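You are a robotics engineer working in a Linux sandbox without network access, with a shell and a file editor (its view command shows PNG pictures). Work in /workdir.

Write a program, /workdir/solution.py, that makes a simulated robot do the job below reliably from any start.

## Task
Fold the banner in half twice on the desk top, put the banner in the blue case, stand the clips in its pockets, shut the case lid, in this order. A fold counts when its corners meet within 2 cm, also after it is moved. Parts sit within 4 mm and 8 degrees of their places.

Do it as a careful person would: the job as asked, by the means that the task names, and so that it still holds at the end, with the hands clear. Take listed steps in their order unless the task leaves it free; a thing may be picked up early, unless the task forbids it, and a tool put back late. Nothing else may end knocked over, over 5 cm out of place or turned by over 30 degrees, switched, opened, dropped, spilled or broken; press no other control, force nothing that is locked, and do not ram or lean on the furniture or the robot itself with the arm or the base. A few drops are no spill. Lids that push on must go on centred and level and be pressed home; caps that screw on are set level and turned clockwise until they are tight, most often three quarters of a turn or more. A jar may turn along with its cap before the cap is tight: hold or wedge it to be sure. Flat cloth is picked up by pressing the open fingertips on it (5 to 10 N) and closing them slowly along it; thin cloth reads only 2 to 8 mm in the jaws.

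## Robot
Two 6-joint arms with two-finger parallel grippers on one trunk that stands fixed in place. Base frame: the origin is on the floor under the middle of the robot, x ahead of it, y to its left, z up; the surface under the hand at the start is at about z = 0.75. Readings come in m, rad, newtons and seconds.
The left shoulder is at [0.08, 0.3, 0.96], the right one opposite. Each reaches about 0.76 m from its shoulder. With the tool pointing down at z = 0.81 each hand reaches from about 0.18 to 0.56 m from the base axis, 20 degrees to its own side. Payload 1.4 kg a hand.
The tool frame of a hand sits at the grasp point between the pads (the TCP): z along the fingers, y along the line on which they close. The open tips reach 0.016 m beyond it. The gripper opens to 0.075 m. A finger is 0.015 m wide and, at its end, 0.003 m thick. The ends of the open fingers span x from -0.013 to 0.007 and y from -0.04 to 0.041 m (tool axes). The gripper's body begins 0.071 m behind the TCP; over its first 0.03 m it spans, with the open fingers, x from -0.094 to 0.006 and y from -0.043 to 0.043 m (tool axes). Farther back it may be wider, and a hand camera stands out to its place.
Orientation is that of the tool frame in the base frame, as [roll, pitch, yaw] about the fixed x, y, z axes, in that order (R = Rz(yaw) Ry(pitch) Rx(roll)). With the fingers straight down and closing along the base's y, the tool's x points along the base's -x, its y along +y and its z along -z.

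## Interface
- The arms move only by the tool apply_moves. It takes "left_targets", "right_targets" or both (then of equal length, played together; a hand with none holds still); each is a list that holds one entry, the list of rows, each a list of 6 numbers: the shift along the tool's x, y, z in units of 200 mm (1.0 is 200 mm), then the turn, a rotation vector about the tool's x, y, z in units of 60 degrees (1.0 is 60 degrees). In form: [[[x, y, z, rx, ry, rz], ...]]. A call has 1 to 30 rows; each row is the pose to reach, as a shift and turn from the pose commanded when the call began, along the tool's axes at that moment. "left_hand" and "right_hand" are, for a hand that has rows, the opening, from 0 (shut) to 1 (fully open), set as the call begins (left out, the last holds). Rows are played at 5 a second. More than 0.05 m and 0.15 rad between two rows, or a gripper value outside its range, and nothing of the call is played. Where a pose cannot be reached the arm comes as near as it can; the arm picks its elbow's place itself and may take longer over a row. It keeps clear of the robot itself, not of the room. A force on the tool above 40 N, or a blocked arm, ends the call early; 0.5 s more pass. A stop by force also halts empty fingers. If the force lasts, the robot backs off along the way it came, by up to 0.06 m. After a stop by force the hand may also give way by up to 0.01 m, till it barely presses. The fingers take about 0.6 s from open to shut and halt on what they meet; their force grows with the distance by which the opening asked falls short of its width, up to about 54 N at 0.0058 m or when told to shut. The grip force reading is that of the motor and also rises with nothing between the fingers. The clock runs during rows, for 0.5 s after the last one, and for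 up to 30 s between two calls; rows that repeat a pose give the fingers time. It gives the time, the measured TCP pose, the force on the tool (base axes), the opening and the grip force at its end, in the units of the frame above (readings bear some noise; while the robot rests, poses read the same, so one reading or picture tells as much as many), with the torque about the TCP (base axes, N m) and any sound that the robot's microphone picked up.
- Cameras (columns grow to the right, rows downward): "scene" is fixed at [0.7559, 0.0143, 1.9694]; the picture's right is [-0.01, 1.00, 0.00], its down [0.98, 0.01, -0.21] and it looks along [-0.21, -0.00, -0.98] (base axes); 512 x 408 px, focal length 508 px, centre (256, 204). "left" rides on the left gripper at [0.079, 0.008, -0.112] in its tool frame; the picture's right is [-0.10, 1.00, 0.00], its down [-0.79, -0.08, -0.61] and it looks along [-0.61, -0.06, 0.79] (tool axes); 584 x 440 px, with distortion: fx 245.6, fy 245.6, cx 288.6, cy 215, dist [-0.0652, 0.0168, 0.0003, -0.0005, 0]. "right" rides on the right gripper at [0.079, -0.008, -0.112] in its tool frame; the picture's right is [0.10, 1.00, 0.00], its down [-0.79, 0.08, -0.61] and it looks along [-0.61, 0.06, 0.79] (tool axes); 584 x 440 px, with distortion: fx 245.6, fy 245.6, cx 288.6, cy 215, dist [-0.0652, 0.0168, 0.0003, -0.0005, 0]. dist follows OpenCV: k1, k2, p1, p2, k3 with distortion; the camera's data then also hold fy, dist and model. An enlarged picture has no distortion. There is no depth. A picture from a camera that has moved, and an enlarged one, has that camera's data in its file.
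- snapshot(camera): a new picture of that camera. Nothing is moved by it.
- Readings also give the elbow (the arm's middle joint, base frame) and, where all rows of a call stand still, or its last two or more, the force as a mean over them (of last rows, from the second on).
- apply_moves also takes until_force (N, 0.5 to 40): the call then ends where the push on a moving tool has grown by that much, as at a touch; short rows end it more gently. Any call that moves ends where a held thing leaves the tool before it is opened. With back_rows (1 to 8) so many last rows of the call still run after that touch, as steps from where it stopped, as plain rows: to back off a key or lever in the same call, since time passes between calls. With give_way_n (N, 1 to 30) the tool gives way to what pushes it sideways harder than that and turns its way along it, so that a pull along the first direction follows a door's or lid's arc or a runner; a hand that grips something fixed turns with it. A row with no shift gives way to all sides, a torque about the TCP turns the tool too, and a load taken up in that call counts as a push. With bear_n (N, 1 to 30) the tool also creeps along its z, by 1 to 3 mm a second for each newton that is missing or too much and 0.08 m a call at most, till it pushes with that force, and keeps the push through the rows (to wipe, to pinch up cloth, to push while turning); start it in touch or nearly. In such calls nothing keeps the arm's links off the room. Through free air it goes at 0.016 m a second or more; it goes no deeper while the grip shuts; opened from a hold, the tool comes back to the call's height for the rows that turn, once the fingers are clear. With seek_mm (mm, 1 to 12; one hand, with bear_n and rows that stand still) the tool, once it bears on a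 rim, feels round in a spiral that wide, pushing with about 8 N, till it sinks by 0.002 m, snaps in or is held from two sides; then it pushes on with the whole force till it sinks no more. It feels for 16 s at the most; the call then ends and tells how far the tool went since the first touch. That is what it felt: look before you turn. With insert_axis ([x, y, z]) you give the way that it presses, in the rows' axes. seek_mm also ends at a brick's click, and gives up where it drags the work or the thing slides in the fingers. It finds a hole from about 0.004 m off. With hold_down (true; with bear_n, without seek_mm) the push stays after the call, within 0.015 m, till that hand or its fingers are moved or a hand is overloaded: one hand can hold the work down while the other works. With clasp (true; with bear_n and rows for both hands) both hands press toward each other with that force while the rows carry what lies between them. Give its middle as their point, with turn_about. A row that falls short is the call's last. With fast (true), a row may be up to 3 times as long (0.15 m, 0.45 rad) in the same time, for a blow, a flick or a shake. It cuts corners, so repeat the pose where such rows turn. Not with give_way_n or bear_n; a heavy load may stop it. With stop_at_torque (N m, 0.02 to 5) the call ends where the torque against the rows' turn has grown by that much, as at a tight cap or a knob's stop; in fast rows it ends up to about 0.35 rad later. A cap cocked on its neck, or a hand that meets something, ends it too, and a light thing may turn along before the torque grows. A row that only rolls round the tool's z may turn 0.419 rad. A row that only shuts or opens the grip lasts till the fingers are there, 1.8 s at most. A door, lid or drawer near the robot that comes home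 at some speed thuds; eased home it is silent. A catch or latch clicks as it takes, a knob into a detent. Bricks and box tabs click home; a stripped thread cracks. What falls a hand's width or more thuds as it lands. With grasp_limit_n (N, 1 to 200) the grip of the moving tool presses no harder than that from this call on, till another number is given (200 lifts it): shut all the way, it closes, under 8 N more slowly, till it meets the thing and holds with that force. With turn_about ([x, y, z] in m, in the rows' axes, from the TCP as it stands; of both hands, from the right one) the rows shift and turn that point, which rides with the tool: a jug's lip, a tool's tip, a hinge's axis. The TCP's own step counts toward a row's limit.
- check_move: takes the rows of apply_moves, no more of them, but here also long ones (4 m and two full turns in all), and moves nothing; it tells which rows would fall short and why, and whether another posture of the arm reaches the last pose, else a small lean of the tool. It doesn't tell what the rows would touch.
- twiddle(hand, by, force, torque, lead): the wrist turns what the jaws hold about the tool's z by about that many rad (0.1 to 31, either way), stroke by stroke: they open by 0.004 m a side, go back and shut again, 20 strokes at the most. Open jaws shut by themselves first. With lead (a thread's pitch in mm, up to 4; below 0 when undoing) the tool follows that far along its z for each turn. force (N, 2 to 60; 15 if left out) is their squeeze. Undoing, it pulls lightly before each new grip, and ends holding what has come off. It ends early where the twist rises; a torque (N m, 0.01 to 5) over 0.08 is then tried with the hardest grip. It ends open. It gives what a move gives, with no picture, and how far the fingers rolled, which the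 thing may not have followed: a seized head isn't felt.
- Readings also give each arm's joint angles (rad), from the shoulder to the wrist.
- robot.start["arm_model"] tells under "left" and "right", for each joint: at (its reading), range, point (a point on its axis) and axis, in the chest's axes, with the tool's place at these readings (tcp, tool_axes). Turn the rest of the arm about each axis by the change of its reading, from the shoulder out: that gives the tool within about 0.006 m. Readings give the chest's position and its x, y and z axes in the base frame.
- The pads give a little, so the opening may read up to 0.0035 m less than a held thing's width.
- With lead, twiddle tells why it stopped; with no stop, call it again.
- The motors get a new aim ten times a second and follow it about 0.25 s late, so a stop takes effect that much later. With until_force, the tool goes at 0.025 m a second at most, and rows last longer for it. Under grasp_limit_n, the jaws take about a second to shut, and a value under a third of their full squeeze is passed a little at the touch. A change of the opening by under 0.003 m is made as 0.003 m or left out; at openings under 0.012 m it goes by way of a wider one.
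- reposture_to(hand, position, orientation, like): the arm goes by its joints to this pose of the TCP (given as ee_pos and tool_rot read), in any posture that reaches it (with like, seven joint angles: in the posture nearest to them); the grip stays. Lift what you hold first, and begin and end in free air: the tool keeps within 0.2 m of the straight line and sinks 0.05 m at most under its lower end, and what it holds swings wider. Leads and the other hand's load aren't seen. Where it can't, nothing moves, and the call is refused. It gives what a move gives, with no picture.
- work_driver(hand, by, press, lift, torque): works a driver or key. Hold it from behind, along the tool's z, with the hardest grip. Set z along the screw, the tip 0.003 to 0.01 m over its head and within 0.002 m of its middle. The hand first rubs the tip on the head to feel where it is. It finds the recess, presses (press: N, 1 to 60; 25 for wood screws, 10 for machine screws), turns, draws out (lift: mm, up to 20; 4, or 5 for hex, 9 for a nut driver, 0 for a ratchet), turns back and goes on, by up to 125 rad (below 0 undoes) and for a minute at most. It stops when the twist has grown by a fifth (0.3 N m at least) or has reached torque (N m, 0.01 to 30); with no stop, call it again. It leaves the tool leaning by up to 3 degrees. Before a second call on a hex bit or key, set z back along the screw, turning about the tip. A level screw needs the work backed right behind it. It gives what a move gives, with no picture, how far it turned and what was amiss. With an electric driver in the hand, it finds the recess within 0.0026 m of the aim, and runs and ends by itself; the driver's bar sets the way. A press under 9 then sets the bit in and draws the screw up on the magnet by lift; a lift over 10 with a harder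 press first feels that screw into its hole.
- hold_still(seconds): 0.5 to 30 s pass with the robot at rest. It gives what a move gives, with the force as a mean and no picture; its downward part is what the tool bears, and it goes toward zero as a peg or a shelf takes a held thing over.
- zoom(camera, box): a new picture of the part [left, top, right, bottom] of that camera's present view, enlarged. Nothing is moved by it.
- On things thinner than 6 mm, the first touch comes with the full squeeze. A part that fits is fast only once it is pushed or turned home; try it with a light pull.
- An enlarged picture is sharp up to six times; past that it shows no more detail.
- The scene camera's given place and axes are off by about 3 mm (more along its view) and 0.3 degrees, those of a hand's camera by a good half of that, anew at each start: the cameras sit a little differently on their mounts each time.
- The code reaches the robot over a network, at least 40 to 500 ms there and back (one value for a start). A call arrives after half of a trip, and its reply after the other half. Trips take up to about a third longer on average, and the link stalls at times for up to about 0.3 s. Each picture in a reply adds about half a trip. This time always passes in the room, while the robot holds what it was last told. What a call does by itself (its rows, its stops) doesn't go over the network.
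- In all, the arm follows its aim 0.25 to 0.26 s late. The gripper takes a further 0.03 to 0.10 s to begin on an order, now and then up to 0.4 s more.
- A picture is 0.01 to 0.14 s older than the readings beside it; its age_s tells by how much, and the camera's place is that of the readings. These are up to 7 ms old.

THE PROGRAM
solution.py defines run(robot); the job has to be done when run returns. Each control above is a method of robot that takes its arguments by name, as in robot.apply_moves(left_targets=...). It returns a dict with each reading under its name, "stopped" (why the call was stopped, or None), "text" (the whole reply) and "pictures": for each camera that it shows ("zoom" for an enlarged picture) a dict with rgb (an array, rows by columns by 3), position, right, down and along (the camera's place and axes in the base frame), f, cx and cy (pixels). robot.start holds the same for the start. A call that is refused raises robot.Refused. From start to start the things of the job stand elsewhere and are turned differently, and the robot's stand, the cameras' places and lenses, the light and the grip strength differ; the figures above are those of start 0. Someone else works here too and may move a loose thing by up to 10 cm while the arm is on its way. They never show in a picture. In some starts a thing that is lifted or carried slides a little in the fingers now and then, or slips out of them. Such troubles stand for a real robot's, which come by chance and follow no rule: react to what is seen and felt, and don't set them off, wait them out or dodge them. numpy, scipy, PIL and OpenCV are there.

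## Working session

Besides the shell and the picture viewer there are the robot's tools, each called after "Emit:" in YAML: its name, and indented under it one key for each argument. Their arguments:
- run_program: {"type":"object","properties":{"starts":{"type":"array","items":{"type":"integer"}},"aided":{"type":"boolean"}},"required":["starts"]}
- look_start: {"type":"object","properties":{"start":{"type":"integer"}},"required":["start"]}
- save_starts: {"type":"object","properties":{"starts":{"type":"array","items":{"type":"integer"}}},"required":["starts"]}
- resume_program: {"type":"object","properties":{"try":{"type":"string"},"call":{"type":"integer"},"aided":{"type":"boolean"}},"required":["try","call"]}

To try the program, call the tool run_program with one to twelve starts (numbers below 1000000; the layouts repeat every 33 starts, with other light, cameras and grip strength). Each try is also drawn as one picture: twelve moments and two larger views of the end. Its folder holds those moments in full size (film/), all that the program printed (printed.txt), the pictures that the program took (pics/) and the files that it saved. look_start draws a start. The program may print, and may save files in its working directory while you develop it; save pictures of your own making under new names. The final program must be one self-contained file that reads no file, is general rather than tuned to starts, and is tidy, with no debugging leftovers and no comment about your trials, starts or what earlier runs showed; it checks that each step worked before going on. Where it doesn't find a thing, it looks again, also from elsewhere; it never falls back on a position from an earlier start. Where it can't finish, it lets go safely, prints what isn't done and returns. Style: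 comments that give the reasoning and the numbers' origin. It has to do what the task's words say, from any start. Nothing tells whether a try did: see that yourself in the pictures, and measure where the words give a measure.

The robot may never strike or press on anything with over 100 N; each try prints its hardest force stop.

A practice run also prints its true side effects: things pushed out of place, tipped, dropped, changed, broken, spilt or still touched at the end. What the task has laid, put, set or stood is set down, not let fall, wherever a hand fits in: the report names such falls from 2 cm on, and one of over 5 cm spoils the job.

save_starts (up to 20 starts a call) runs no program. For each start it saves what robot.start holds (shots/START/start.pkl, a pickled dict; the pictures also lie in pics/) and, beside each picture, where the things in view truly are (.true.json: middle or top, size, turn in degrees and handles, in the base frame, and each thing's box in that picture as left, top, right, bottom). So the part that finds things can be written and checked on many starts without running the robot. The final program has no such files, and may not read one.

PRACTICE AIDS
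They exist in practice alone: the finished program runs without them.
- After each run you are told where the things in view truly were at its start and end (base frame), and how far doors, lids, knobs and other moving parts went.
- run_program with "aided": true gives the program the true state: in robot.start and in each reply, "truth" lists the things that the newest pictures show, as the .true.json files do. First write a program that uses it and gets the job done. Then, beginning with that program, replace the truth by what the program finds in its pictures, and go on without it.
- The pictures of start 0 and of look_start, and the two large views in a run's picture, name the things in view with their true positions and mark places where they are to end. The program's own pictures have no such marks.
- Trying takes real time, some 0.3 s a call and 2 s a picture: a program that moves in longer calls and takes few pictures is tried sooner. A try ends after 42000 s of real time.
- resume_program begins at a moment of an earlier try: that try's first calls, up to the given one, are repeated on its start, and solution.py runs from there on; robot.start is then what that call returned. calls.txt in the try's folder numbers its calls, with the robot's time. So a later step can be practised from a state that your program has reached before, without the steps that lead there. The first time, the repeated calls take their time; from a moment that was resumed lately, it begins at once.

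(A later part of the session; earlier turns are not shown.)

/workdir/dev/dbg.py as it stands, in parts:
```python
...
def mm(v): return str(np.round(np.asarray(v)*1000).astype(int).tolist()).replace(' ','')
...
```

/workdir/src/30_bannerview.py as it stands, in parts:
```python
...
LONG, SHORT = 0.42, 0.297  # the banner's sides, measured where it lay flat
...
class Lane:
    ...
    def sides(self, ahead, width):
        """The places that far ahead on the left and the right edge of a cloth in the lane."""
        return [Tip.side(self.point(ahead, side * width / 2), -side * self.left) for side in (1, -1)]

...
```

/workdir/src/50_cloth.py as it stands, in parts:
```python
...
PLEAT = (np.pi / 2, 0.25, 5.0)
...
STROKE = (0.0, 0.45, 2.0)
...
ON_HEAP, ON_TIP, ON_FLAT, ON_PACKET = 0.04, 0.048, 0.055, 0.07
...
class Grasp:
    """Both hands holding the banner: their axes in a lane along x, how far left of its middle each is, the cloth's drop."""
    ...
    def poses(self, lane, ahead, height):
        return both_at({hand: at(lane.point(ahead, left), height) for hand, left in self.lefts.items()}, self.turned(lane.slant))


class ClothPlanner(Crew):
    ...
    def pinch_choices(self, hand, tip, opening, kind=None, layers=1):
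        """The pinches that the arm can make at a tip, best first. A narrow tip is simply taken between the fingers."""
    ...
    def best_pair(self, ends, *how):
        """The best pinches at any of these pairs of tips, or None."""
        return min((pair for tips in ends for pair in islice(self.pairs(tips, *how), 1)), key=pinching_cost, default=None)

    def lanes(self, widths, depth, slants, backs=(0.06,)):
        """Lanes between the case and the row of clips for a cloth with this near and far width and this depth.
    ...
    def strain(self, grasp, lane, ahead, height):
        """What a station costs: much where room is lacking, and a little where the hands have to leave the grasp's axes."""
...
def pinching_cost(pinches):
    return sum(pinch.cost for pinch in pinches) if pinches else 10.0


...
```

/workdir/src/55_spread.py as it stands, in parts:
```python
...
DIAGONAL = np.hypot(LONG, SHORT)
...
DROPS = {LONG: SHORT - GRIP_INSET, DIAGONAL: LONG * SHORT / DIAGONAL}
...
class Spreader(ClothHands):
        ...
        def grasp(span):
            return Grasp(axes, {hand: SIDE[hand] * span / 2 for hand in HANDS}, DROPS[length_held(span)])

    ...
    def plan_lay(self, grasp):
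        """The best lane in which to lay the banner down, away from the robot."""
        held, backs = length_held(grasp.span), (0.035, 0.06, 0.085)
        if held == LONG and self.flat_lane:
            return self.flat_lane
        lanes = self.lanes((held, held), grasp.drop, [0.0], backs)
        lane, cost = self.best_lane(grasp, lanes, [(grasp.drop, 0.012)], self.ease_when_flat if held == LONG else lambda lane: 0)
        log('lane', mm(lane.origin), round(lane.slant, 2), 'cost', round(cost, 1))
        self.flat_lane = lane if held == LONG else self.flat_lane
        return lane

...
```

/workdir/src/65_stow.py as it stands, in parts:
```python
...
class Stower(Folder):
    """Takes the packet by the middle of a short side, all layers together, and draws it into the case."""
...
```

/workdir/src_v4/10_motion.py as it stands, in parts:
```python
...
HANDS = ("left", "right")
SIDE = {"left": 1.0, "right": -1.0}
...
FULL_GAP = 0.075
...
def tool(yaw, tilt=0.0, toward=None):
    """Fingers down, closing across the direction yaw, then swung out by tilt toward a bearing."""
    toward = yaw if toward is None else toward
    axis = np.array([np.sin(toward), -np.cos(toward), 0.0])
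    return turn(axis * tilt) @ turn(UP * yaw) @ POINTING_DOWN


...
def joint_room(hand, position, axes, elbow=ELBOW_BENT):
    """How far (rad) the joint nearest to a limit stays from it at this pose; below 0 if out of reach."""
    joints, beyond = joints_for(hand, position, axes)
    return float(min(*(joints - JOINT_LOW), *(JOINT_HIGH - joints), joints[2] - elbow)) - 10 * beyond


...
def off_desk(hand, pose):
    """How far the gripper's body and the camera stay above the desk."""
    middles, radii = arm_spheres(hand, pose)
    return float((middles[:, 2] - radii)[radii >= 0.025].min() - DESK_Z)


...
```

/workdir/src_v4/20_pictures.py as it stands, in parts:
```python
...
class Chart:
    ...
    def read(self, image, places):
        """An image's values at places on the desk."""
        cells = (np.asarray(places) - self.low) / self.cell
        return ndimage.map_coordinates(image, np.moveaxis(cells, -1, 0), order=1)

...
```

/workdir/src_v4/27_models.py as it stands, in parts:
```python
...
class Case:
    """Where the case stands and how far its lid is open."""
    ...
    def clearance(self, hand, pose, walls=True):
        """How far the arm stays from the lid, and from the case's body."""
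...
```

```bash
cd /workdir; cat src/27_models.py src/30_bannerview.py dev/dbg.py
```

```text
# ---------------------------------------------------------------------------------------------
# The case and the clips
# ---------------------------------------------------------------------------------------------

# The case's own frame lies on the desk under its middle, with x toward the hinge.
# The sizes were measured by fitting these boxes to pictures from many sides.
CASE_HALF, CASE_INSIDE, CASE_RIM, CASE_FLOOR = 0.1277, 0.125, 0.044, 0.004
FRAME_TOP, DIVIDER_X = 0.015, (-0.0675, -0.0625)
POCKET_X, POCKET_YS, POCKET_HALF = -0.0962, (-0.09, -0.03, 0.03, 0.09), (0.0137, 0.0212)
HINGE = np.array([0.131, 0.0, 0.046])
LID_OPEN, LID_LENGTH = np.radians(105), 0.258
TAB_END, TAB_HALF = 0.28, 0.03
CLIP_HALF, CLIP_HEIGHT, CLIP_WALL = (0.02, 0.0125), 0.03, 0.004


def case_body():
    """Floor, divider, walls, rounded corners and the grey frame. The pockets' edges show at the frame's top."""
    outer, inner, end, foot = CASE_HALF, CASE_INSIDE, 0.122, 0.004
    boxes = [([-inner, -inner, 0.003], [inner, inner, CASE_FLOOR], 1),
             ([DIVIDER_X[0], -inner, foot], [DIVIDER_X[1], inner, FRAME_TOP + 0.002], 1)]
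    for near, far in ((-outer, -inner), (inner, outer)):
        boxes += [([near, -end, foot], [far, end, CASE_RIM], 1), ([-end, near, foot], [end, far, CASE_RIM], 1)]
    for x, y in product((-0.124, 0.124), repeat=2):
        boxes.append(([x - 0.0022, y - 0.0022, foot], [x + 0.0022, y + 0.0022, CASE_RIM], 1))
    front, back = POCKET_X - POCKET_HALF[0], POCKET_X + POCKET_HALF[0]
    for near, far in ((-inner, front), (back, DIVIDER_X[0])):
        boxes.append(([near, -inner, CASE_FLOOR], [far, inner, FRAME_TOP], 0))
    cuts = [-inner] + [y + side * POCKET_HALF[1] for y in POCKET_YS for side in (-1, 1)] + [inner]
    boxes += [([front, cuts[k], CASE_FLOOR], [back, cuts[k + 1], FRAME_TOP], k % 2) for k in range(len(cuts) - 1)]
    return Solid.of(boxes, 0.007)


CASE_BODY = case_body()
# The lid as it lies when shut, seen from the hinge.
CASE_LID = Solid.of([([-LID_LENGTH, -0.1272, -0.002], [-0.001, 0.1272, 0.002], 1)], 0.007)


class Case:
    """Where the case stands and how far its lid is open."""

    def __init__(self, x, y, yaw, lid=LID_OPEN):
        self.place, self.yaw, self.lid = np.array([x, y]), yaw, lid

    def point(self, local):
        return at(self.place, 0) + np.asarray(local) @ yawed(self.yaw).T

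    def local(self, points):
        return (np.asarray(points) - at(self.place, 0)) @ yawed(self.yaw)

    def solid(self):
        return (CASE_BODY + CASE_LID.placed(HINGE, turn([0, self.lid, 0]))).placed(at(self.place, 0), yawed(self.yaw))

    def on_lid(self, radius, y=0.0, above=0.0):
        """The point of the lid this far from the hinge."""
        return self.point(HINGE + turn([0, self.lid, 0]) @ [-radius, y, above])

    def clearance(self, hand, pose, walls=True):
        """How far the arm stays from the lid, and from the case's body."""
        middles, radii = arm_spheres(hand, pose)
        local = self.local(middles)
        from_hinge = (local - HINGE) @ turn([0, self.lid, 0])
        beyond = [np.abs(from_hinge + [TAB_END / 2, 0, 0]) - [TAB_END / 2, CASE_HALF, 0.004]]
        if walls:
            beyond.append(np.abs(local) - [CASE_HALF, CASE_HALF, CASE_RIM])
        return float((np.linalg.norm(np.maximum(beyond, 0), axis=-1) - radii).min())


# A clip is a channel that is open upward and at its ends; its frame lies under its middle, x along it.
CLIP = Solid.of([([-CLIP_HALF[0], near, 0], [CLIP_HALF[0], far, top], 1) for near, far, top in (
    (-CLIP_HALF[1], CLIP_WALL - CLIP_HALF[1], CLIP_HEIGHT), (CLIP_HALF[1] - CLIP_WALL, CLIP_HALF[1], CLIP_HEIGHT),
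    (CLIP_WALL - CLIP_HALF[1], CLIP_HALF[1] - CLIP_WALL, CLIP_WALL))], 0.003)
# ---------------------------------------------------------------------------------------------
# Seeing the banner
# ---------------------------------------------------------------------------------------------

LONG, SHORT = 0.42, 0.297  # the banner's sides, measured where it lay flat


class Tip:
    """A pointed place of the banner's outline, with the two edges that leave it."""

    def __init__(self, place, edges, index=0):
        self.place, self.edges, self.index = place, edges, index
        self.inward = unit(edges[0] + edges[1])
        self.angle = float(np.arccos(np.clip(edges[0] @ edges[1], -1, 1)))

    @classmethod
    def square(cls, place, inward):
        return cls(place, [heading(bearing(inward) + side * np.pi / 4) for side in (-1, 1)])

    @classmethod
    def side(cls, place, inward):
        """A place on a straight edge."""
        tip = cls(place, [-across(inward), across(inward)])
        tip.inward = inward
        return tip


class BannerView:
    """The banner's outline on the desk and the tips of that outline, from one picture."""

    def __init__(self, camera, low, high, height=0.002):
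        self.camera = camera
        self.chart = chart = Chart(low, high, height)
        self.tint = camera.sample(np.where(camera.hidden, 0, purpleness(camera.rgb)), chart.points)
        self.hidden = cv2.dilate(camera.sample(camera.hidden.astype(np.uint8), chart.points, 1), disc(4))
        self.hidden[[0, 1, -2, -1]] = self.hidden[:, [0, 1, -2, -1]] = 1
        ground = cv2.morphologyEx((self.tint > 0.3).astype(np.uint8), cv2.MORPH_OPEN, disc(1))
        # The print is too pale to tell from the floor by itself, but it is never far from the ground colour.
        mask = ground | (cv2.morphologyEx(ground, cv2.MORPH_CLOSE, disc(11)) & (self.tint > 0.06))
        labels, count = ndimage.label(ndimage.binary_fill_holes(cv2.morphologyEx(mask, cv2.MORPH_CLOSE, disc(2))))
        sizes = np.bincount(labels.ravel(), minlength=2)[1:]
        self.mask = labels == 1 + sizes.argmax()
        self.area = sizes.max() * chart.cell**2
        self.found = self.area > 4e-4
        self.tips, self.line = [], np.zeros((0, 2))
        if self.found:
            self.middle = chart.points[self.mask][:, :2].mean(0)
            self.line = self._even(chart.outline(self.mask))
            self.seen = chart.read(self.hidden, self.line) == 0
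            self.tips = self._find_tips()

    @staticmethod
    def _even(line):
        """The outline smoothed and with one point for each millimetre."""
        line = ndimage.gaussian_filter1d(line, 1.5, axis=0, mode="wrap")
        line = np.vstack([line, line[:1]])
        run = np.append(0, np.cumsum(np.linalg.norm(np.diff(line, axis=0), axis=1)))
        steps = np.arange(0, run[-1], 0.001)
        return np.column_stack([np.interp(steps, run, line[:, k]) for k in (0, 1)])

    def _find_tips(self):
        line = self.line
        ahead, behind = np.roll(line, -18, 0) - line, np.roll(line, 18, 0) - line
        opening = (np.arctan2(behind[:, 1], behind[:, 0]) - np.arctan2(ahead[:, 1], ahead[:, 0])) % (2 * np.pi)
        sharpest = (opening == ndimage.minimum_filter1d(opening, 31, mode="wrap")) & (opening < np.radians(140))
        return [self._tip_at(index) for index in np.flatnonzero(sharpest & self.seen)]

    def _tip_at(self, index):
        sides = [self.line[(index + sign * np.arange(5, 26)) % len(self.line)] for sign in (1, -1)]
        edges = [unit(side[10:].mean(0) - side[:10].mean(0)) for side in sides]
        tip = Tip(self.line[index], edges, index)
        if tip.angle > np.radians(150):
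            tip.inward = across(unit(edges[0] - edges[1]))
        return tip

    def tip_toward(self, direction):
        """The place of the outline that sticks out farthest in a direction."""
        index = int(np.argmax(self.line @ direction))
        return min([tip for tip in self.tips if norm(tip.place - self.line[index]) < 0.012] or [self._tip_at(index)],
                   key=lambda tip: tip.angle)

    def lack(self, place):
        """How far the banner falls short of a place."""
        return max(0.0, -cv2.pointPolygonTest(self.line.astype(np.float32), tuple(map(float, place)), True))


class Lane:
    """A strip of the desk along which the banner is drawn out; its trailing edge comes to rest at the origin."""

    def __init__(self, origin, slant, cost=0.0):
        self.origin, self.slant, self.cost = np.array(origin), slant, cost
        self.ahead, self.left = heading(slant), across(heading(slant))

    @classmethod
    def behind(cls, tips):
        """The lane that starts at an end of the banner, given as its left and right tip."""
        return cls((tips[0].place + tips[1].place) / 2, bearing(tips[0].place - tips[1].place) - np.pi / 2)

    def point(self, ahead, left=0.0):
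        return self.origin + ahead * self.ahead + left * self.left

    def local(self, way):
        return np.stack([way @ self.ahead, way @ self.left], -1)

    def sides(self, ahead, width):
        """The places that far ahead on the left and the right edge of a cloth in the lane."""
        return [Tip.side(self.point(ahead, side * width / 2), -side * self.left) for side in (1, -1)]

    def ends(self, depth, left=0.0):
        """The places on the far and the near edge of a cloth in the lane."""
        return [Tip.side(self.point(depth, left), -self.ahead), Tip.side(self.point(0, left), self.ahead)]

    def corners(self, ahead, width):
        """The left and the right corner at the near end of a rectangle in the lane, or at its end that far ahead."""
        inward = -self.ahead if ahead else self.ahead
        return [Tip.square(tip.place, inward + tip.inward) for tip in self.sides(ahead, width)]


class Sheet(Lane):
    """The rectangle that fits most of the banner's outline, as a lane of about the given slant."""

    def __init__(self, view, slant):
        self.view, line = view, view.line
        slant += wrap(np.radians(cv2.minAreaRect(line.astype(np.float32))[2]) - slant, np.pi / 2)
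        local = Lane([0, 0], slant).local(line)
        shares = 2 * (local - local.min(0)) / np.ptp(local, axis=0) - 1
        # Each side is fitted to its middle four fifths, as the corners are most often curled.
        sides = [(axis, (sign * shares[:, axis] > 0.5) & (np.abs(shares[:, 1 - axis]) < 0.8) | (sign * shares[:, axis] > 0.999))
                 for axis, sign in product((0, 1), (-1, 1))]

        def misses(numbers):
            turned = Lane([0, 0], numbers[0]).local(line)
            return np.concatenate([turned[on, axis] - offset for (axis, on), offset in zip(sides, numbers[1:])])

        guess = [slant] + [np.median(local[on, axis]) for axis, on in sides]
        slant, near, far, right, left = least_squares(misses, guess, loss="cauchy", f_scale=0.003).x
        super().__init__(Lane([0, 0], slant).point(near, (left + right) / 2), slant)
        self.depth, self.width = far - near, left - right
        # The whole outline's extent, in which a layer that sticks out shows.
        self.extent = np.ptp(self.local(line), axis=0)
        self.cut = max(view.lack(tip.place) for ahead in (0, self.depth) for tip in self.corners(ahead, self.width))
        log('sheet', mm(self.origin), round(slant, 2), 'size', mm([self.depth, self.width]), 'extent', mm(self.extent), 'lack', mm([view.lack(tip.place) for ahead in (0, self.depth) for tip in self.corners(ahead, self.width)]), 'A', round(view.area, 3))
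import time as _time, pickle as _pickle
_T0=_time.time()
_A=[None]
def log(*x):
    t=_A[0].state['time'] if _A[0] else 0
    with open('log.txt','a') as f: print(f"[{t}|{_time.time()-_T0:.0f}]",*x,file=f)
def thing(r,name): return [t for t in r.get('truth',[]) if t['name']==name]
def show(a,tag,hands=HANDS):
    _A[0]=a
    for h in hands:
        p,R=a.pose(h)
        log(tag,h[0],p.round(3),'err',np.round((p-a.aim[h][0])*1000).astype(int),np.round(np.degrees(turn_between(a.aim[h][1],R))).astype(int),'F',a.state[h+'_force'],'gap',a.gap(h),(a.state['stopped'] or '')[:90])
def mm(v): return str(np.round(np.asarray(v)*1000).astype(int).tolist()).replace(' ','')
def corners(r):
    t=thing(r,'banner')
    return np.array(t[0]['own_corners']) if t else None
def ban(r,tag=''):
    t=thing(r,'banner')
    if t:
        C=np.array(t[0]['own_corners'])
        log('  ban',tag,mm(C-[0,0,.75]),t[0].get('lies_open'),mm(t[0]['top_z']-.75),mm([norm(C[i]-C[(i+1)%4]) for i in range(4)])); return C
def hung(s,tag,hand='left'):
    s.eyes.robot.snapshot(camera='scene'); C=corners(s.eyes.robot.last)
    if C is not None and tag in('single','taut'): log('  ',tag,[mm(np.linalg.norm(C-fingertips(s.arms.pose(h)),axis=1)/10) for h in ([hand] if tag=='single' else HANDS)])
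    elif C is not None: log('  ',tag,mm((C-s.arms.pose(hand)[0])/10),mm([norm(C[i]-C[(i+1)%4]) for i in range(4)]))
def proj0(c,p):
    d=np.array(p)-c['position']; z=d@c['along']
    return np.array([c['cx']+c['f']*(d@c['right'])/z,c['cy']+c['f']*(d@c['down'])/z])
def zoom_at(robot,c,p,half):
    u=proj0(c,p); r=half*c['f']/((np.array(p)-c['position'])@c['along'])
    box=[max(0,int(u[0]-r)),max(0,int(u[1]-r)),min(512,int(u[0]+r)),min(408,int(u[1]+r))]
    return robot.zoom(camera='scene',box=box)
def lean(hand,p,yaw=None,tmin=0.0,room=0.2):
    o=outward(hand,p)
    for t in np.arange(tmin,1.5,0.05):
        R=tool(o if yaw is None else yaw,t,o)
        if joint_room(hand,np.array(p),R)>room: return np.array(p),R
    log('unreachable',hand,p); return np.array(p),tool(o if yaw is None else yaw,0.6,o)
import re as _re
CAP=[400]
class TimeUp(BaseException): pass
class Spy:
    "keeps the truth of the last picture"
    def __init__(s,r): s.r=r; s.start=r.start; s.last=r.start; s.Refused=r.Refused; s.n=0; s.t=0; s.ex=''
    def __getattr__(s,k):
        f=getattr(s.r,k)
        def g(*a,**kw):
            out=f(*a,**kw); s.n+=1
            s.t=out.get('time',getattr(s,'t',0))
            if out.get('pictures'): s.last=out
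            if out.get('stopped'): log('STOP',out['stopped'].split(';')[0].replace('stopped in ','').replace('the force on the tool passed its limit at','FORCE')[:70],*([] if 'left the tool' in out['stopped'] else [(out[h+'_ee_pos'],out[h+'_force'],np.round(out[h+'_joint angles'],2).tolist(),len(kw.get(h+'_targets',[[]])[0]),np.round(kw.get(h+'_targets',[[[0]]])[0][-1],2).tolist()) for h in HANDS if h+' hand' in out['stopped']]))
            if k not in('snapshot','zoom'):
                ex=[l for l in out.get('text','').splitlines() if l.strip() and not _re.match(r'(time|left_|right_|chest|stopped)',l) and 'stopped in row' not in l and 'joints allow' not in l and 'stops so far' not in l]
                if ex and ' '.join(ex)!=getattr(s,'ex',''): s.ex=' '.join(ex); log('TEXT',s.n,s.ex[:330])
            if s.t>CAP[0]: raise TimeUp()
            return out
        return g
def run(robot):
    import traceback
    try: main(Spy(robot))
    except TimeUp: log('TIME UP')
    except Exception: log(traceback.format_exc()[-900:])
_N=[0]
def save_view(v,label=''):
    im=np.ascontiguousarray(v.camera.sample(v.camera.rgb,v.chart.points)[...,::-1])
    px=lambda p:tuple(int(round(x)) for x in ((p-v.chart.low)/v.chart.cell)[::-1])
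    if v.found:
        for p in v.line[::3]: cv2.circle(im,px(p),0,(0,255,0),-1)
        for t in v.tips:
            col=(0,255,255)
            for e in t.edges: cv2.line(im,px(t.place),px(t.place+e*0.02),col,1)
            cv2.putText(im,f'{np.degrees(t.angle):.0f}',px(t.place-0.016*t.inward),0,0.6,col,2)
    cv2.putText(im,label+f' A={v.area:.3f}',(3,im.shape[0]-8),0,0.7,(255,255,255),2)
    _N[0]+=1; cv2.imwrite(f'view{_N[0]:02d}.jpg',im)
CK={}
def checkpoint(tag,a,e,extra=None):
    A={k:v for k,v in vars(a).items() if k!='robot'}; A['state']={k:v for k,v in a.state.items() if k not in('pictures','truth')}
    E={k:v for k,v in vars(e).items() if k not in('robot','arms','overview','case','first_case')}
    ov=dict(vars(e.overview)); ov['rgb']=e.overview.rgb.shape
    _pickle.dump(dict(n=a.robot.n,A=A,E=E,ov=ov,case=vars(e.case),first=vars(e.first_case),extra=extra,t=a.robot.t),open(f'ck_{tag}.pkl','wb'))
    log('checkpoint',tag,a.robot.n)
def restore(robot):
    import base64
    cks=[_pickle.loads(base64.b64decode(v)) for v in CK.values()]
    c=min(cks,key=lambda c:abs(c['t']-robot.start['time'])); log('restored',c['n'],c['t'],robot.start['time'])
    def mk(cls,d): o=cls.__new__(cls); vars(o).update(d); return o
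    a=mk(Arms,c['A']); a.robot=robot; e=mk(Eyes,c['E']); e.robot,e.arms=robot,a
    e.overview=mk(Camera,c['ov']); e.overview.rgb=np.zeros(c['ov']['rgb'],np.uint8); e.case=mk(Case,c['case']); e.first_case=mk(Case,c['first'])
    robot.n=c['n']; _A[0]=a; robot.extra=c['extra']
    return a,e
def begin(robot):
    if CK and robot.start.get('time',1)>0: return restore(robot)
    a=Arms(robot); _A[0]=a; e=Eyes(robot,a)
    a.follow({k:[(a.aim[k][0]+[0,0,0.04],a.aim[k][1]),PARKED[k]] for k in HANDS},speed=0.4)
    Crew(a,e).locate_case(); calibrate(e); checkpoint('cal',a,e)
    return a,e
def start_no():
    import os,re
    return os.getcwd()
def which(robot):
    "layout number from the truth"
    b=thing(robot.start,'banner')[0]['own_corners'][0]
    return min(LAYOUTS,key=lambda k:norm(np.array(LAYOUTS[k])-b))
def tclips(robot): log('  true',[(t['centre'],t['yaw'],t['tilt']) for t in robot.last.get('truth',[]) if 'clip' in t['name'] or t['name']=='blue case'])
LAYOUTS={0: [0.41, 0.13, 0.774], 1: [0.371, 0.095, 0.752], 2: [0.264, 0.204, 0.766], 3: [0.355, 0.111, 0.76], 4: [0.384, 0.037, 0.776], 5: [0.43, -0.028, 0.779], 6: [0.461, 0.215, 0.751], 7: [0.455, 0.172, 0.764], 8: [0.339, 0.218, 0.768], 9: [0.455, 0.103, 0.768], 10: [0.451, 0.269, 0.766], 11: [0.374, 0.198, 0.764], 12: [0.416, 0.285, 0.763], 13: [0.463, 0.358, 0.768], 14: [0.434, 0.213, 0.751], 15: [0.409, 0.361, 0.765], 16: [0.43, -0.039, 0.76], 17: [0.359, 0.042, 0.765], 18: [0.434, 0.183, 0.754], 19: [0.412, 0.157, 0.77], 20: [0.351, 0.272, 0.754], 21: [0.394, 0.184, 0.766], 22: [0.449, 0.252, 0.764], 23: [0.359, 0.181, 0.765], 24: [0.354, 0.311, 0.776], 25: [0.341, 0.253, 0.765], 26: [0.44, 0.336, 0.768], 27: [0.438, 0.376, 0.759], 28: [0.355, 0.179, 0.762], 29: [0.404, -0.034, 0.76], 30: [0.4, 0.203, 0.773],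 31: [0.424, 0.162, 0.751], 32: [0.388, 0.235, 0.758]}
def dbg_view(v,s): save_view(v); ban(s.eyes.robot.last)
def dbg_hung(s,*a): hung(s,*a)
_V={}
def dbg_near(v,hand): _V[hand]=v
def dbg_corner(ex,c,hand):
    v=_V[hand]
    log('  corner',hand[0],'exp',mm(ex.place),'got',c and (mm(c.place-ex.place),mm(c.missing)))
    im=np.ascontiguousarray(v.camera.sample(v.camera.rgb,v.chart.points)[...,::-1])
    px=lambda p:tuple(int(round(x)) for x in ((p-v.chart.low)/v.chart.cell)[::-1])
    if v.found:
        for p in v.line[v.seen][::3]: cv2.circle(im,px(p),0,(0,255,0),-1)
    cv2.circle(im,px(ex.place),2,(255,255,0),-1)
    if c: cv2.circle(im,px(c.place),2,(0,0,255),-1)
    _N[0]+=1; cv2.imwrite(f'corner{_N[0]:02d}.jpg',im)
def dbg_pinch(s,ps,tag):
    a=s.arms
    for p in ps:
        q,R=a.pose(p.hand); t=fingertips((q,R))-fingertips(p.pose(0))
        p.note=(getattr(p,'note','') if tag!='press' else '')+f" {tag} {1000*t[:2]@p.closing:.0f},{1000*t[:2]@across(p.closing):.0f},{1000*t[2]:.0f}"
        if tag=='up': log('pinch',p.hand[0],mm(p.tip.place),f'ang {np.degrees(p.tip.angle):.0f} yaw {np.degrees(p.yaw):.0f} tilt {p.tilt:.1f} askew {np.degrees(np.arccos(min(1,p.closing@p.tip.inward))):.0f}',p.note,'gap',a.gap(p.hand))
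        if tag=='up': s.eyes.robot.snapshot(camera=p.hand)
def inlane(C,lane): return mm([[*lane.local(c[:2]-lane.origin),c[2]-.75] for c in C])
def dbg_release(s,tag,lane,places):
    a=s.arms
    if tag in('down','open','pinched'):
        for h in HANDS:
            if stride(a.aim[h],PARKED[h])>.01: s.eyes.robot.snapshot(camera=h)
    C=corners(s.eyes.robot.last)
    if tag=='down': log('  tips',[(inlane([fingertips(a.pose(h))],lane),places and mm(lane.local(fingertips(a.pose(h))[:2]-places[h])),round(np.degrees(yaw_of(a.pose(h)[1])-lane.slant)),round(float(np.arccos(-a.pose(h)[1][2,2])),2)) for h in HANDS])
    if C is not None: log('  ',tag,inlane(C,lane))
def truth_now(s):
    s.eyes.robot.snapshot(camera='scene'); return corners(s.eyes.robot.last)
def dbg_halves(s,tag,lane):
    C=truth_now(s)
    if C is None: return
    m=(fingertips(s.arms.pose('left'))+fingertips(s.arms.pose('right')))/2
    log('  ',tag,mm([[*lane.local((c-m)[:2]),(c-m)[2]] for c in C]),'span',mm(s.span()))
def dbg_single(s,hand,lane):
    C=truth_now(s); s.eyes.robot.snapshot(camera=hand)
    if C is None: return
    m=fingertips(s.arms.pose(hand)); log('   hung1',mm([[*lane.local((c-m)[:2]),(c-m)[2]] for c in C]),'gap',s.arms.gap(hand))
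def dbg_fold(s,n,lane):
    C=corners(s.eyes.robot.last)
    if C is None: return True
    if n==1:
        i=np.argsort(C[:,:2]@lane.left); e=[]
        for k in (i[2:],i[:2]):
            k=k[np.argsort(C[k,2])]; e.append(C[k[1]]-C[k[0]])
        worst=max(map(norm,e)); log('FOLD1 true',mm(worst),'top-bottom l,r',[mm([*lane.local(x[:2]),x[2]]) for x in e],inlane(C,lane))
    else:
        worst=max(norm(p-q) for p in C for q in C); log('FOLD%d true'%n,mm(worst),inlane(C,lane))
    checkpoint(f'fold{n}',s.arms,s.eyes,(lane.origin,lane.slant))
    return worst<(.045 if n==1 else .08)
def corner_state(s,sheet,tag,shots=True):
    C=corners(s.eyes.robot.last); T=sheet.corners(0,LONG)+sheet.corners(SHORT,LONG); out=[]; bad=[]
    if C is None: return []
    for name,t in zip(('nl','nr','fl','fr'),T):
        i=int(np.argmin(np.linalg.norm(C[:,:2]-t.place,axis=1))); lack=sheet.view.lack(t.place)
        out.append(f'{name}{i}:{1000*lack:.0f}/{1000*norm(C[i,:2]-t.place):.0f}/{1000*(C[i,2]-.75):.0f}')
        if lack>0.009: bad.append((name,t,C[i]))
    log('CORNERS',tag,' '.join(out),'far',mm([sheet.view.lack(sheet.point(SHORT,k*LONG/6)) for k in(1,0,-1)]))
    return bad
def dbg_pocket(s,pocket):
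    T=s.eyes.robot.last.get('truth',[]); c=[t for t in T if t['name']=='blue case']
    cl=[t for t in T if 'clip' in t['name']]
    if cl:
        q=s.arms.pose('right')[0]; t=min(cl,key=lambda t:norm(np.array(t['centre'])-q))
        o=np.array(c[0]['centre'][:2]) if c else s.case.place
        log('    true',mm(np.array(t['centre'])-[o[0]+POCKET_X,o[1]+pocket,.769]),t['yaw'],t['tilt'],c and (c[0]['centre'][:2],c[0]['yaw']),'F',s.arms.state['right_force'])
def dbg_steps(s,pocket,steps):
    if not getattr(s,'stepwise',False): yield steps; return
    for part in (steps[:2],steps[2:3],steps[3:4],steps[4:]):
        yield part
        if part[-1] is not steps[-1]: s.eyes.robot.snapshot(camera='right'); dbg_pocket(s,pocket)
def dbg_lid(s,tag,shift):
    s.eyes.robot.snapshot(camera='right'); a=s.arms
    log('lid',tag,'shift',mm(shift),'err',mm(a.pose('right')[0]-a.aim['right'][0]),'gap',a.gap('right'),a.state['right_force'],[(t['name'],t.get('now'),t.get('centre')) for t in s.eyes.robot.last.get('truth',[]) if t['name'] in('case lid','blue case')])
def dbg_seated(s,pocket):
    cam=s.eyes.from_hand('right'); case=s.eyes.case_from('right',cam); dbg_pocket(s,pocket)
    if case: seated_in(cam,*case,pocket)
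_K=[0]
def shot(e,hand,p,r,tag):
    "zoomed picture round p with the true corners drawn in"
    robot=e.robot
    if hand=='scene':
        cam=e.scene(box_corners(np.array(p)-[r,r,0],np.array(p)+[r,r,0.01]))
    else:
        a=e.arms; c0=e.from_hand(hand); u=np.clip(c0.pixels(np.array(p)),r,[584-r,440-r])
        cam=Camera(robot.zoom(camera=hand,box=[int(u[0]-r),int(u[1]-r),int(u[0]+r),int(u[1]+r)])['pictures']['zoom'])
        (ra,rx),(pt,ax)=a.reading(hand),a.pose(hand)
        cam=cam.moved(np.append(pt-ra,turn_between(rx,ax)),ra); cam=cam.moved((e.mount_error[hand].reshape(2,3)@ax.T).ravel(),pt)
    im=np.clip(cam.rgb[...,::-1]*1.4,0,255).astype(np.uint8).copy(); C=ban(robot.last,tag)
    for c in ([] if C is None else C):
        u,v=(tuple(int(x) for x in np.clip(cam.pixels(q),-999,1999)) for q in (c,at(c,0))); cv2.circle(im,u,3,(0,0,255),-1); cv2.line(im,u,v,(0,255,0),1)
    cv2.putText(im,tag,(3,22),0,.7,(0,255,255),2); _K[0]+=1; cv2.imwrite(f'shot{_K[0]:02d}.jpg',im); return C
```

```bash
cd /workdir; cat dev/feas2.py dev/lib.py; cat dev/b.sh dev/r.sh
```

```text
import os,time
os.environ["OMP_NUM_THREADS"]=os.environ["OPENBLAS_NUM_THREADS"]="1"
exec(open('/workdir/dev/lib.py').read())
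from types import SimpleNamespace as NS
def one(c):
    global log
    out=[]; log=lambda *x:out.append(' '.join(map(str,x)))
    case=Case(c[1],c[0],0); s=Stower(NS(),NS(case=case,first_case=case)); t=time.time(); s.flat_lane=None
    g=Grasp({h:tool(-0.3*SIDE[h]) for h in HANDS},{h:SIDE[h]*.185 for h in HANDS},DROPS[LONG])
    lane=s.plan_lay(g); t1=time.time(); lane.depth=SHORT
    b=s.edge-lane.origin[0]; gap=b-min((s.edge-BEAM_X)*.6,.05)
    out[-1]+=' strain '+str([round(float(s.strain(g,lane,*st)),1) for st in ((gap,g.drop+.04),(gap,g.drop-.08),(g.drop,.012))])+' strokes '+str([round(float(pinching_cost(s.pinch_choices(h,t,FULL_GAP,STROKE)[:1])),1) for h,t in zip(3*HANDS,lane.corners(0,LONG)+lane.corners(SHORT,LONG)+[lane.ends(SHORT,k*LONG/6)[0] for k in(1,-1)])])
    P=s.best_pair([lane.sides(SHORT/2,LONG)],ON_FLAT,PLEAT)
    if P:
        G=Grasp.of(P,.12); st=draping(.12); l,co=s.best_lane(G,s.lanes((LONG,LONG),SHORT/2,[0.],(.07,.1,.13)),[st[-1],st[0]],lambda k:3*norm(k.origin-lane.origin))
        log([(round(np.degrees(p.yaw)),p.tilt) for p in P],mm(l.origin),round(co,1)); l.depth=SHORT/2; s.plan_second_fold(l)
    return f"{c} cpu {t1-t:.0f} {time.time()-t1:.0f} "+'\n  '.join(out)
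from multiprocessing import Pool
for r in Pool(2).map(one,[(-.515,.435),(-.465,.485),(-.315,.435),(-.265,.385),(-.265,.485),(-.215,.435),(-.215,.485),(-.165,.385),(-.165,.435),(-.115,.435)],1): print(r)
import glob,json,pickle,os,sys
exec(''.join(open(f).read() for f in sorted(glob.glob('/workdir/src/*.py')))+open('/workdir/dev/dbg.py').read())
np.set_printoptions(precision=4,suppress=True,linewidth=200)
def log(*x): print(*x)
def load(png):
    d=json.load(open(png[:-4]+'.json')); d['rgb']=cv2.imread(png)[...,::-1].copy(); c=Camera(d); c.hidden=np.zeros(c.rgb.shape[:2],bool); return c
#!/bin/bash
cd /workdir; cat src/*.py dev/dbg.py dev/$1.py > solution.py; python3 -m py_compile solution.py && echo built
#!/bin/bash
# r.sh eN ckfile... : build with embedded checkpoints
cd /workdir; E=$1; shift; cat src/*.py dev/dbg.py dev/$E.py > solution.py
python3 - "$@" <<'P'
import sys,base64,pickle
with open('solution.py','a') as f:
    for p in sys.argv[1:]:
        b=open(p,'rb').read(); c=pickle.loads(b); print(p,'call',c['n'],'t',c['t'])
        f.write(f"CK[{p!r}]={base64.b64encode(b)!r}\n")
P
python3 -m py_compile solution.py && echo built
```

```bash
cd /workdir; cat > /tmp/f3.py <<'E'
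import os,time
os.environ["OMP_NUM_THREADS"]=os.environ["OPENBLAS_NUM_THREADS"]="1"
exec(open('/workdir/dev/lib.py').read())
from types import SimpleNamespace as NS
for c in [(-.115,.435),(-.165,.435),(-.165,.385),(-.215,.485)]:
    case=Case(c[1],c[0],0); s=Stower(NS(),NS(case=case,first_case=case))
    print(c)
    for held,sp in((LONG,.185),(DIAGONAL,.235)):
      g=Grasp({h:tool(-0.3*SIDE[h]) for h in HANDS},{h:SIDE[h]*sp for h in HANDS},DROPS[held])
      for lane in sorted(s.lanes((held,held),g.drop,[0.0] if held==LONG else [0,-.2],(0.035,)),key=lambda l:l.origin[1]):
        P=g.poses(lane,g.drop,.012); p=P['right']
        print('  ',round(held,2),mm(lane.origin),lane.slant,'R',mm(p[0]),'tilt',round(float(np.arccos(-p[1][2,2])),2),'lid',mm(case.clearance('right',p,False)),'walls',mm(case.clearance('right',p)),'joint',round(joint_room('right',*p),2),'desk',mm(off_desk('right',p)),'strain',round(s.strain(g,lane,g.drop,.012),1))
E
python3 /tmp/f3.py
```

```text
(-0.115, 0.435)
   0.42 [295,248] 0.0 R [565,57,775] tilt 0.6 lid -35 walls -35 joint 0.19 desk 50 strain 24.2
   0.42 [295,278] 0.0 R [564,87,774] tilt 0.68 lid -13 walls -13 joint 0.21 desk 40 strain 15.5
   0.42 [295,308] 0.0 R [563,116,774] tilt 0.76 lid 12 walls 12 joint 0.21 desk 29 strain 5.9
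   0.42 [295,338] 0.0 R [563,145,773] tilt 0.84 lid 36 walls 36 joint 0.17 desk 19 strain 1.7
   0.42 [295,368] 0.0 R [562,174,771] tilt 0.96 lid 59 walls 59 joint 0.21 desk 2 strain 3.9
   0.51 [295,295] 0 R [532,55,776] tilt 0.48 lid -11 walls -11 joint 0.19 desk 65 strain 14.6
   0.51 [295,325] 0 R [531,85,776] tilt 0.56 lid 1 walls 1 joint 0.22 desk 57 strain 9.7
   0.51 [346,338] -0.2 R [531,55,776] tilt 0.48 lid -8 walls -14 joint 0.24 desk 61 strain 14.8
(-0.165, 0.435)
   0.42 [295,198] 0.0 R [566,9,776] tilt 0.48 lid -29 walls -29 joint 0.14 desk 65 strain 21.6
   0.42 [295,228] 0.0 R [565,38,776] tilt 0.56 lid -4 walls -4 joint 0.2 desk 55 strain 11.9
   0.42 [295,258] 0.0 R [564,67,775] tilt 0.64 lid 20 walls 20 joint 0.24 desk 45 strain 3.2
   0.42 [295,288] 0.0 R [564,96,774] tilt 0.68 lid 47 walls 47 joint 0.12 desk 40 strain 1.4
   0.42 [295,318] 0.0 R [563,125,773] tilt 0.8 lid 69 walls 69 joint 0.24 desk 24 strain 1.6
   0.51 [295,245] 0 R [533,7,777] tilt 0.36 lid -16 walls -16 joint 0.14 desk 68 strain 16.1
   0.51 [295,275] 0 R [532,36,776] tilt 0.44 lid 4 walls 4 joint 0.2 desk 66 strain 8.1
   0.51 [346,288] -0.2 R [532,6,777] tilt 0.36 lid -13 walls -13 joint 0.19 desk 64 strain 15.6
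(-0.165, 0.385)
   0.42 [265,198] 0.0 R [537,9,777] tilt 0.4 lid -19 walls -19 joint 0.21 desk 67 strain 17.1
   0.42 [265,228] 0.0 R [536,39,776] tilt 0.44 lid 6 walls 6 joint 0.12 desk 66 strain 7.2
   0.42 [265,258] 0.0 R [536,68,776] tilt 0.52 lid 28 walls 28 joint 0.17 desk 61 strain 1.3
   0.42 [265,288] 0.0 R [535,97,775] tilt 0.6 lid 50 walls 50 joint 0.19 desk 51 strain 1.1
   0.42 [265,318] 0.0 R [535,126,774] tilt 0.68 lid 69 walls 69 joint 0.19 desk 41 strain 1.3
   0.51 [265,245] 0 R [504,7,777] tilt 0.28 lid -24 walls -24 joint 0.2 desk 67 strain 18.8
   0.51 [265,275] 0 R [503,36,777] tilt 0.36 lid 1 walls 1 joint 0.26 desk 67 strain 9.1
   0.51 [316,288] -0.2 R [503,7,777] tilt 0.28 lid -33 walls -33 joint 0.26 desk 65 strain 23.1
(-0.215, 0.485)
   0.42 [345,148] 0.0 R [614,-41,776] tilt 0.56 lid -28 walls -28 joint 0.12 desk 54 strain 21.4
   0.42 [345,178] 0.0 R [614,-12,775] tilt 0.64 lid -3 walls -3 joint 0.22 desk 43 strain 11.5
   0.42 [345,208] 0.0 R [613,18,774] tilt 0.68 lid 24 walls 24 joint 0.15 desk 38 strain 2.9
   0.42 [345,238] 0.0 R [613,47,774] tilt 0.76 lid 48 walls 48 joint 0.2 desk 27 strain 1.7
   0.42 [345,268] 0.0 R [612,76,773] tilt 0.84 lid 73 walls 73 joint 0.21 desk 16 strain 1.9
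   0.51 [345,195] 0 R [581,-43,776] tilt 0.44 lid -8 walls -8 joint 0.15 desk 69 strain 13.0
   0.51 [345,225] 0 R [581,-14,776] tilt 0.52 lid 10 walls 10 joint 0.25 desk 60 strain 6.1
   0.51 [396,238] -0.2 R [581,-44,776] tilt 0.44 lid -5 walls -9 joint 0.19 desk 66 strain 13.3
```

```bash
cd /workdir; python3 - <<'E'
p='src/55_spread.py'; s=open(p).read()
s=s.replace("lanes = self.lanes((held, held), grasp.drop, [0.0], backs)","lanes = self.lanes((LONG, LONG) if held == LONG else (0, grasp.span), grasp.drop, [0.0], backs)")
open(p,'w').write(s)
E
dev/b.sh e22; python3 dev/mock.py 13 2>&1 | grep -E "lane|Trace|Error|STOW|TIME" | head -20; python3 dev/mock.py 24 2>&1 | grep -E "lane|Trace|Error|STOW|TIME" | head
```

```text
built
[125.1|8] lane [295,361] 0.0 cost 1.4
[138.7|9] MOCK stage 2 lane [35,476] 0.0
[165.5|11] lane [295,278] 0.0 cost 10.8
[178.9|11] MOCK stage 3 lane [35,393] 0.0
[271.9|16] STOW ('[375,102]', 0.15)
[296.0|17] STOWED x [-46,105] y [-100,101]
[296.0|17] STOW RESULT True
[155.5|9] lane [265,311] 0.0 cost 0.8
[169.1|9] MOCK stage 2 lane [55,476] 0.0
[196.3|11] lane [265,258] 0.0 cost 2.5
[210.3|11] MOCK stage 3 lane [55,423] 0.0
[370.9|20] Traceback (most recent call last):
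```

```bash
cd /workdir; python3 dev/mock.py 24 2>&1 | tail -22; cat >> /tmp/f3.py <<'E'
case=Case(.435,-.115,0); s=Stower(NS(),NS(case=case,first_case=case))
for lane in sorted(s.lanes((LONG,LONG),.277,[0.0],(0.035,)),key=lambda l:l.origin[1]):
    corners = [tip for ahead in (0, SHORT) for tip in lane.corners(ahead, LONG)]
    print(mm(lane.origin),[round(float(pinching_cost(s.pinch_choices(hand, tip, FULL_GAP, STROKE)[:1])),1) for hand, tip in zip(2 * HANDS, corners)],pinching_cost(s.best_pair([lane.sides(SHORT / 2, LONG)], ON_FLAT, PLEAT)),
      [round(s.strain(Grasp({h:tool(y*SIDE[h]) for h in HANDS},{h:SIDE[h]*.185 for h in HANDS},.277),lane,.277,.012),1) for y in (-1.1,-.7,-.3,0,.3)])
E
python3 /tmp/f3.py | tail -5
```

```text
[293.2|14] pinch l [357,258] ang 180 yaw -0 tilt 0.0 askew 90  press 0,0,-20 shut 0,0,-20 up -0,-2,23 gap 0.002
[298.3|15]    hung1 [[289,-84,-229],[289,-84,-229],[-131,-84,-229],[-131,-84,-229]] gap 0.002
[309.2|15] sheet [384,259] -1.57 size [207,150] extent [209,151] lack [2,3,2,3] A 0.031
[309.2|15] FOLD2 true 0 [[1,-74,4],[1,-74,4],[1,-74,4],[1,-74,4]]
[309.2|15] checkpoint fold2 222
[309.2|15] near [[312,257],[311,54]] 203 [91, 89] A 0.031
[309.2|15] ROUND diagonal
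[309.2|15] clips [('[257,621]', 72, np.float64(1.0)), ('[326,620]', 51, np.float64(1.0)), ('[397,621]', 45, np.float64(0.99)), ('[466,621]', 39, np.float64(1.0))]
[319.5|17] pinch l [311,54] ang 89 yaw -46 tilt 0.0 askew 0  press -0,-0,-20 shut 19,0,-20 up 19,1,23 gap 0.002
[327.3|17]    single ['[60,60,60,60]']
[356.9|19] sheet [344,-63] -0.0 size [128,3] extent [150,3] lack [1,0,1,0] A 0.001
[370.9|20] near [[342,-64],[342,-64]] 1 [0, 0] A 0.001
[370.9|20] ROUND diagonal
[370.9|20] clips [('[257,621]', 72, np.float64(1.0)), ('[326,620]', 51, np.float64(1.0)), ('[397,621]', 45, np.float64(0.99)), ('[466,621]', 39, np.float64(1.0))]
[370.9|20] Traceback (most recent call last):
  File "<string>", line 2356, in run
  File "<string>", line 2543, in main
  File "<string>", line 1791, in spread
  File "<string>", line 1592, in take_any
Trouble: the banner is out of reach


[295,248] [0.0, 0.3, 1.1, 10.0] 1.005895956227418 [np.float64(9.3), np.float64(17.5), np.float64(24.2), np.float64(23.1), np.float64(20.8)]
[295,278] [0.0, 0.3, 0.8, 10.0] 1.2844121862674758 [np.float64(5.5), np.float64(10.6), np.float64(15.5), np.float64(19.2), np.float64(20.0)]
[295,308] [0.0, 0.3, 1.2, 10.0] 1.2643428071441658 [np.float64(7.2), np.float64(6.0), np.float64(5.9), np.float64(9.4), np.float64(11.3)]
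[295,338] [0.0, 0.4, 1.8, 10.0] 10.0 [np.float64(5.0), np.float64(1.6), np.float64(1.7), np.float64(2.1), np.float64(3.4)]
[295,368] [0.0, 1.5, 2.1, 10.0] 10.0 [np.float64(4.3), np.float64(5.1), np.float64(3.9), np.float64(1.9), np.float64(1.9)]
```

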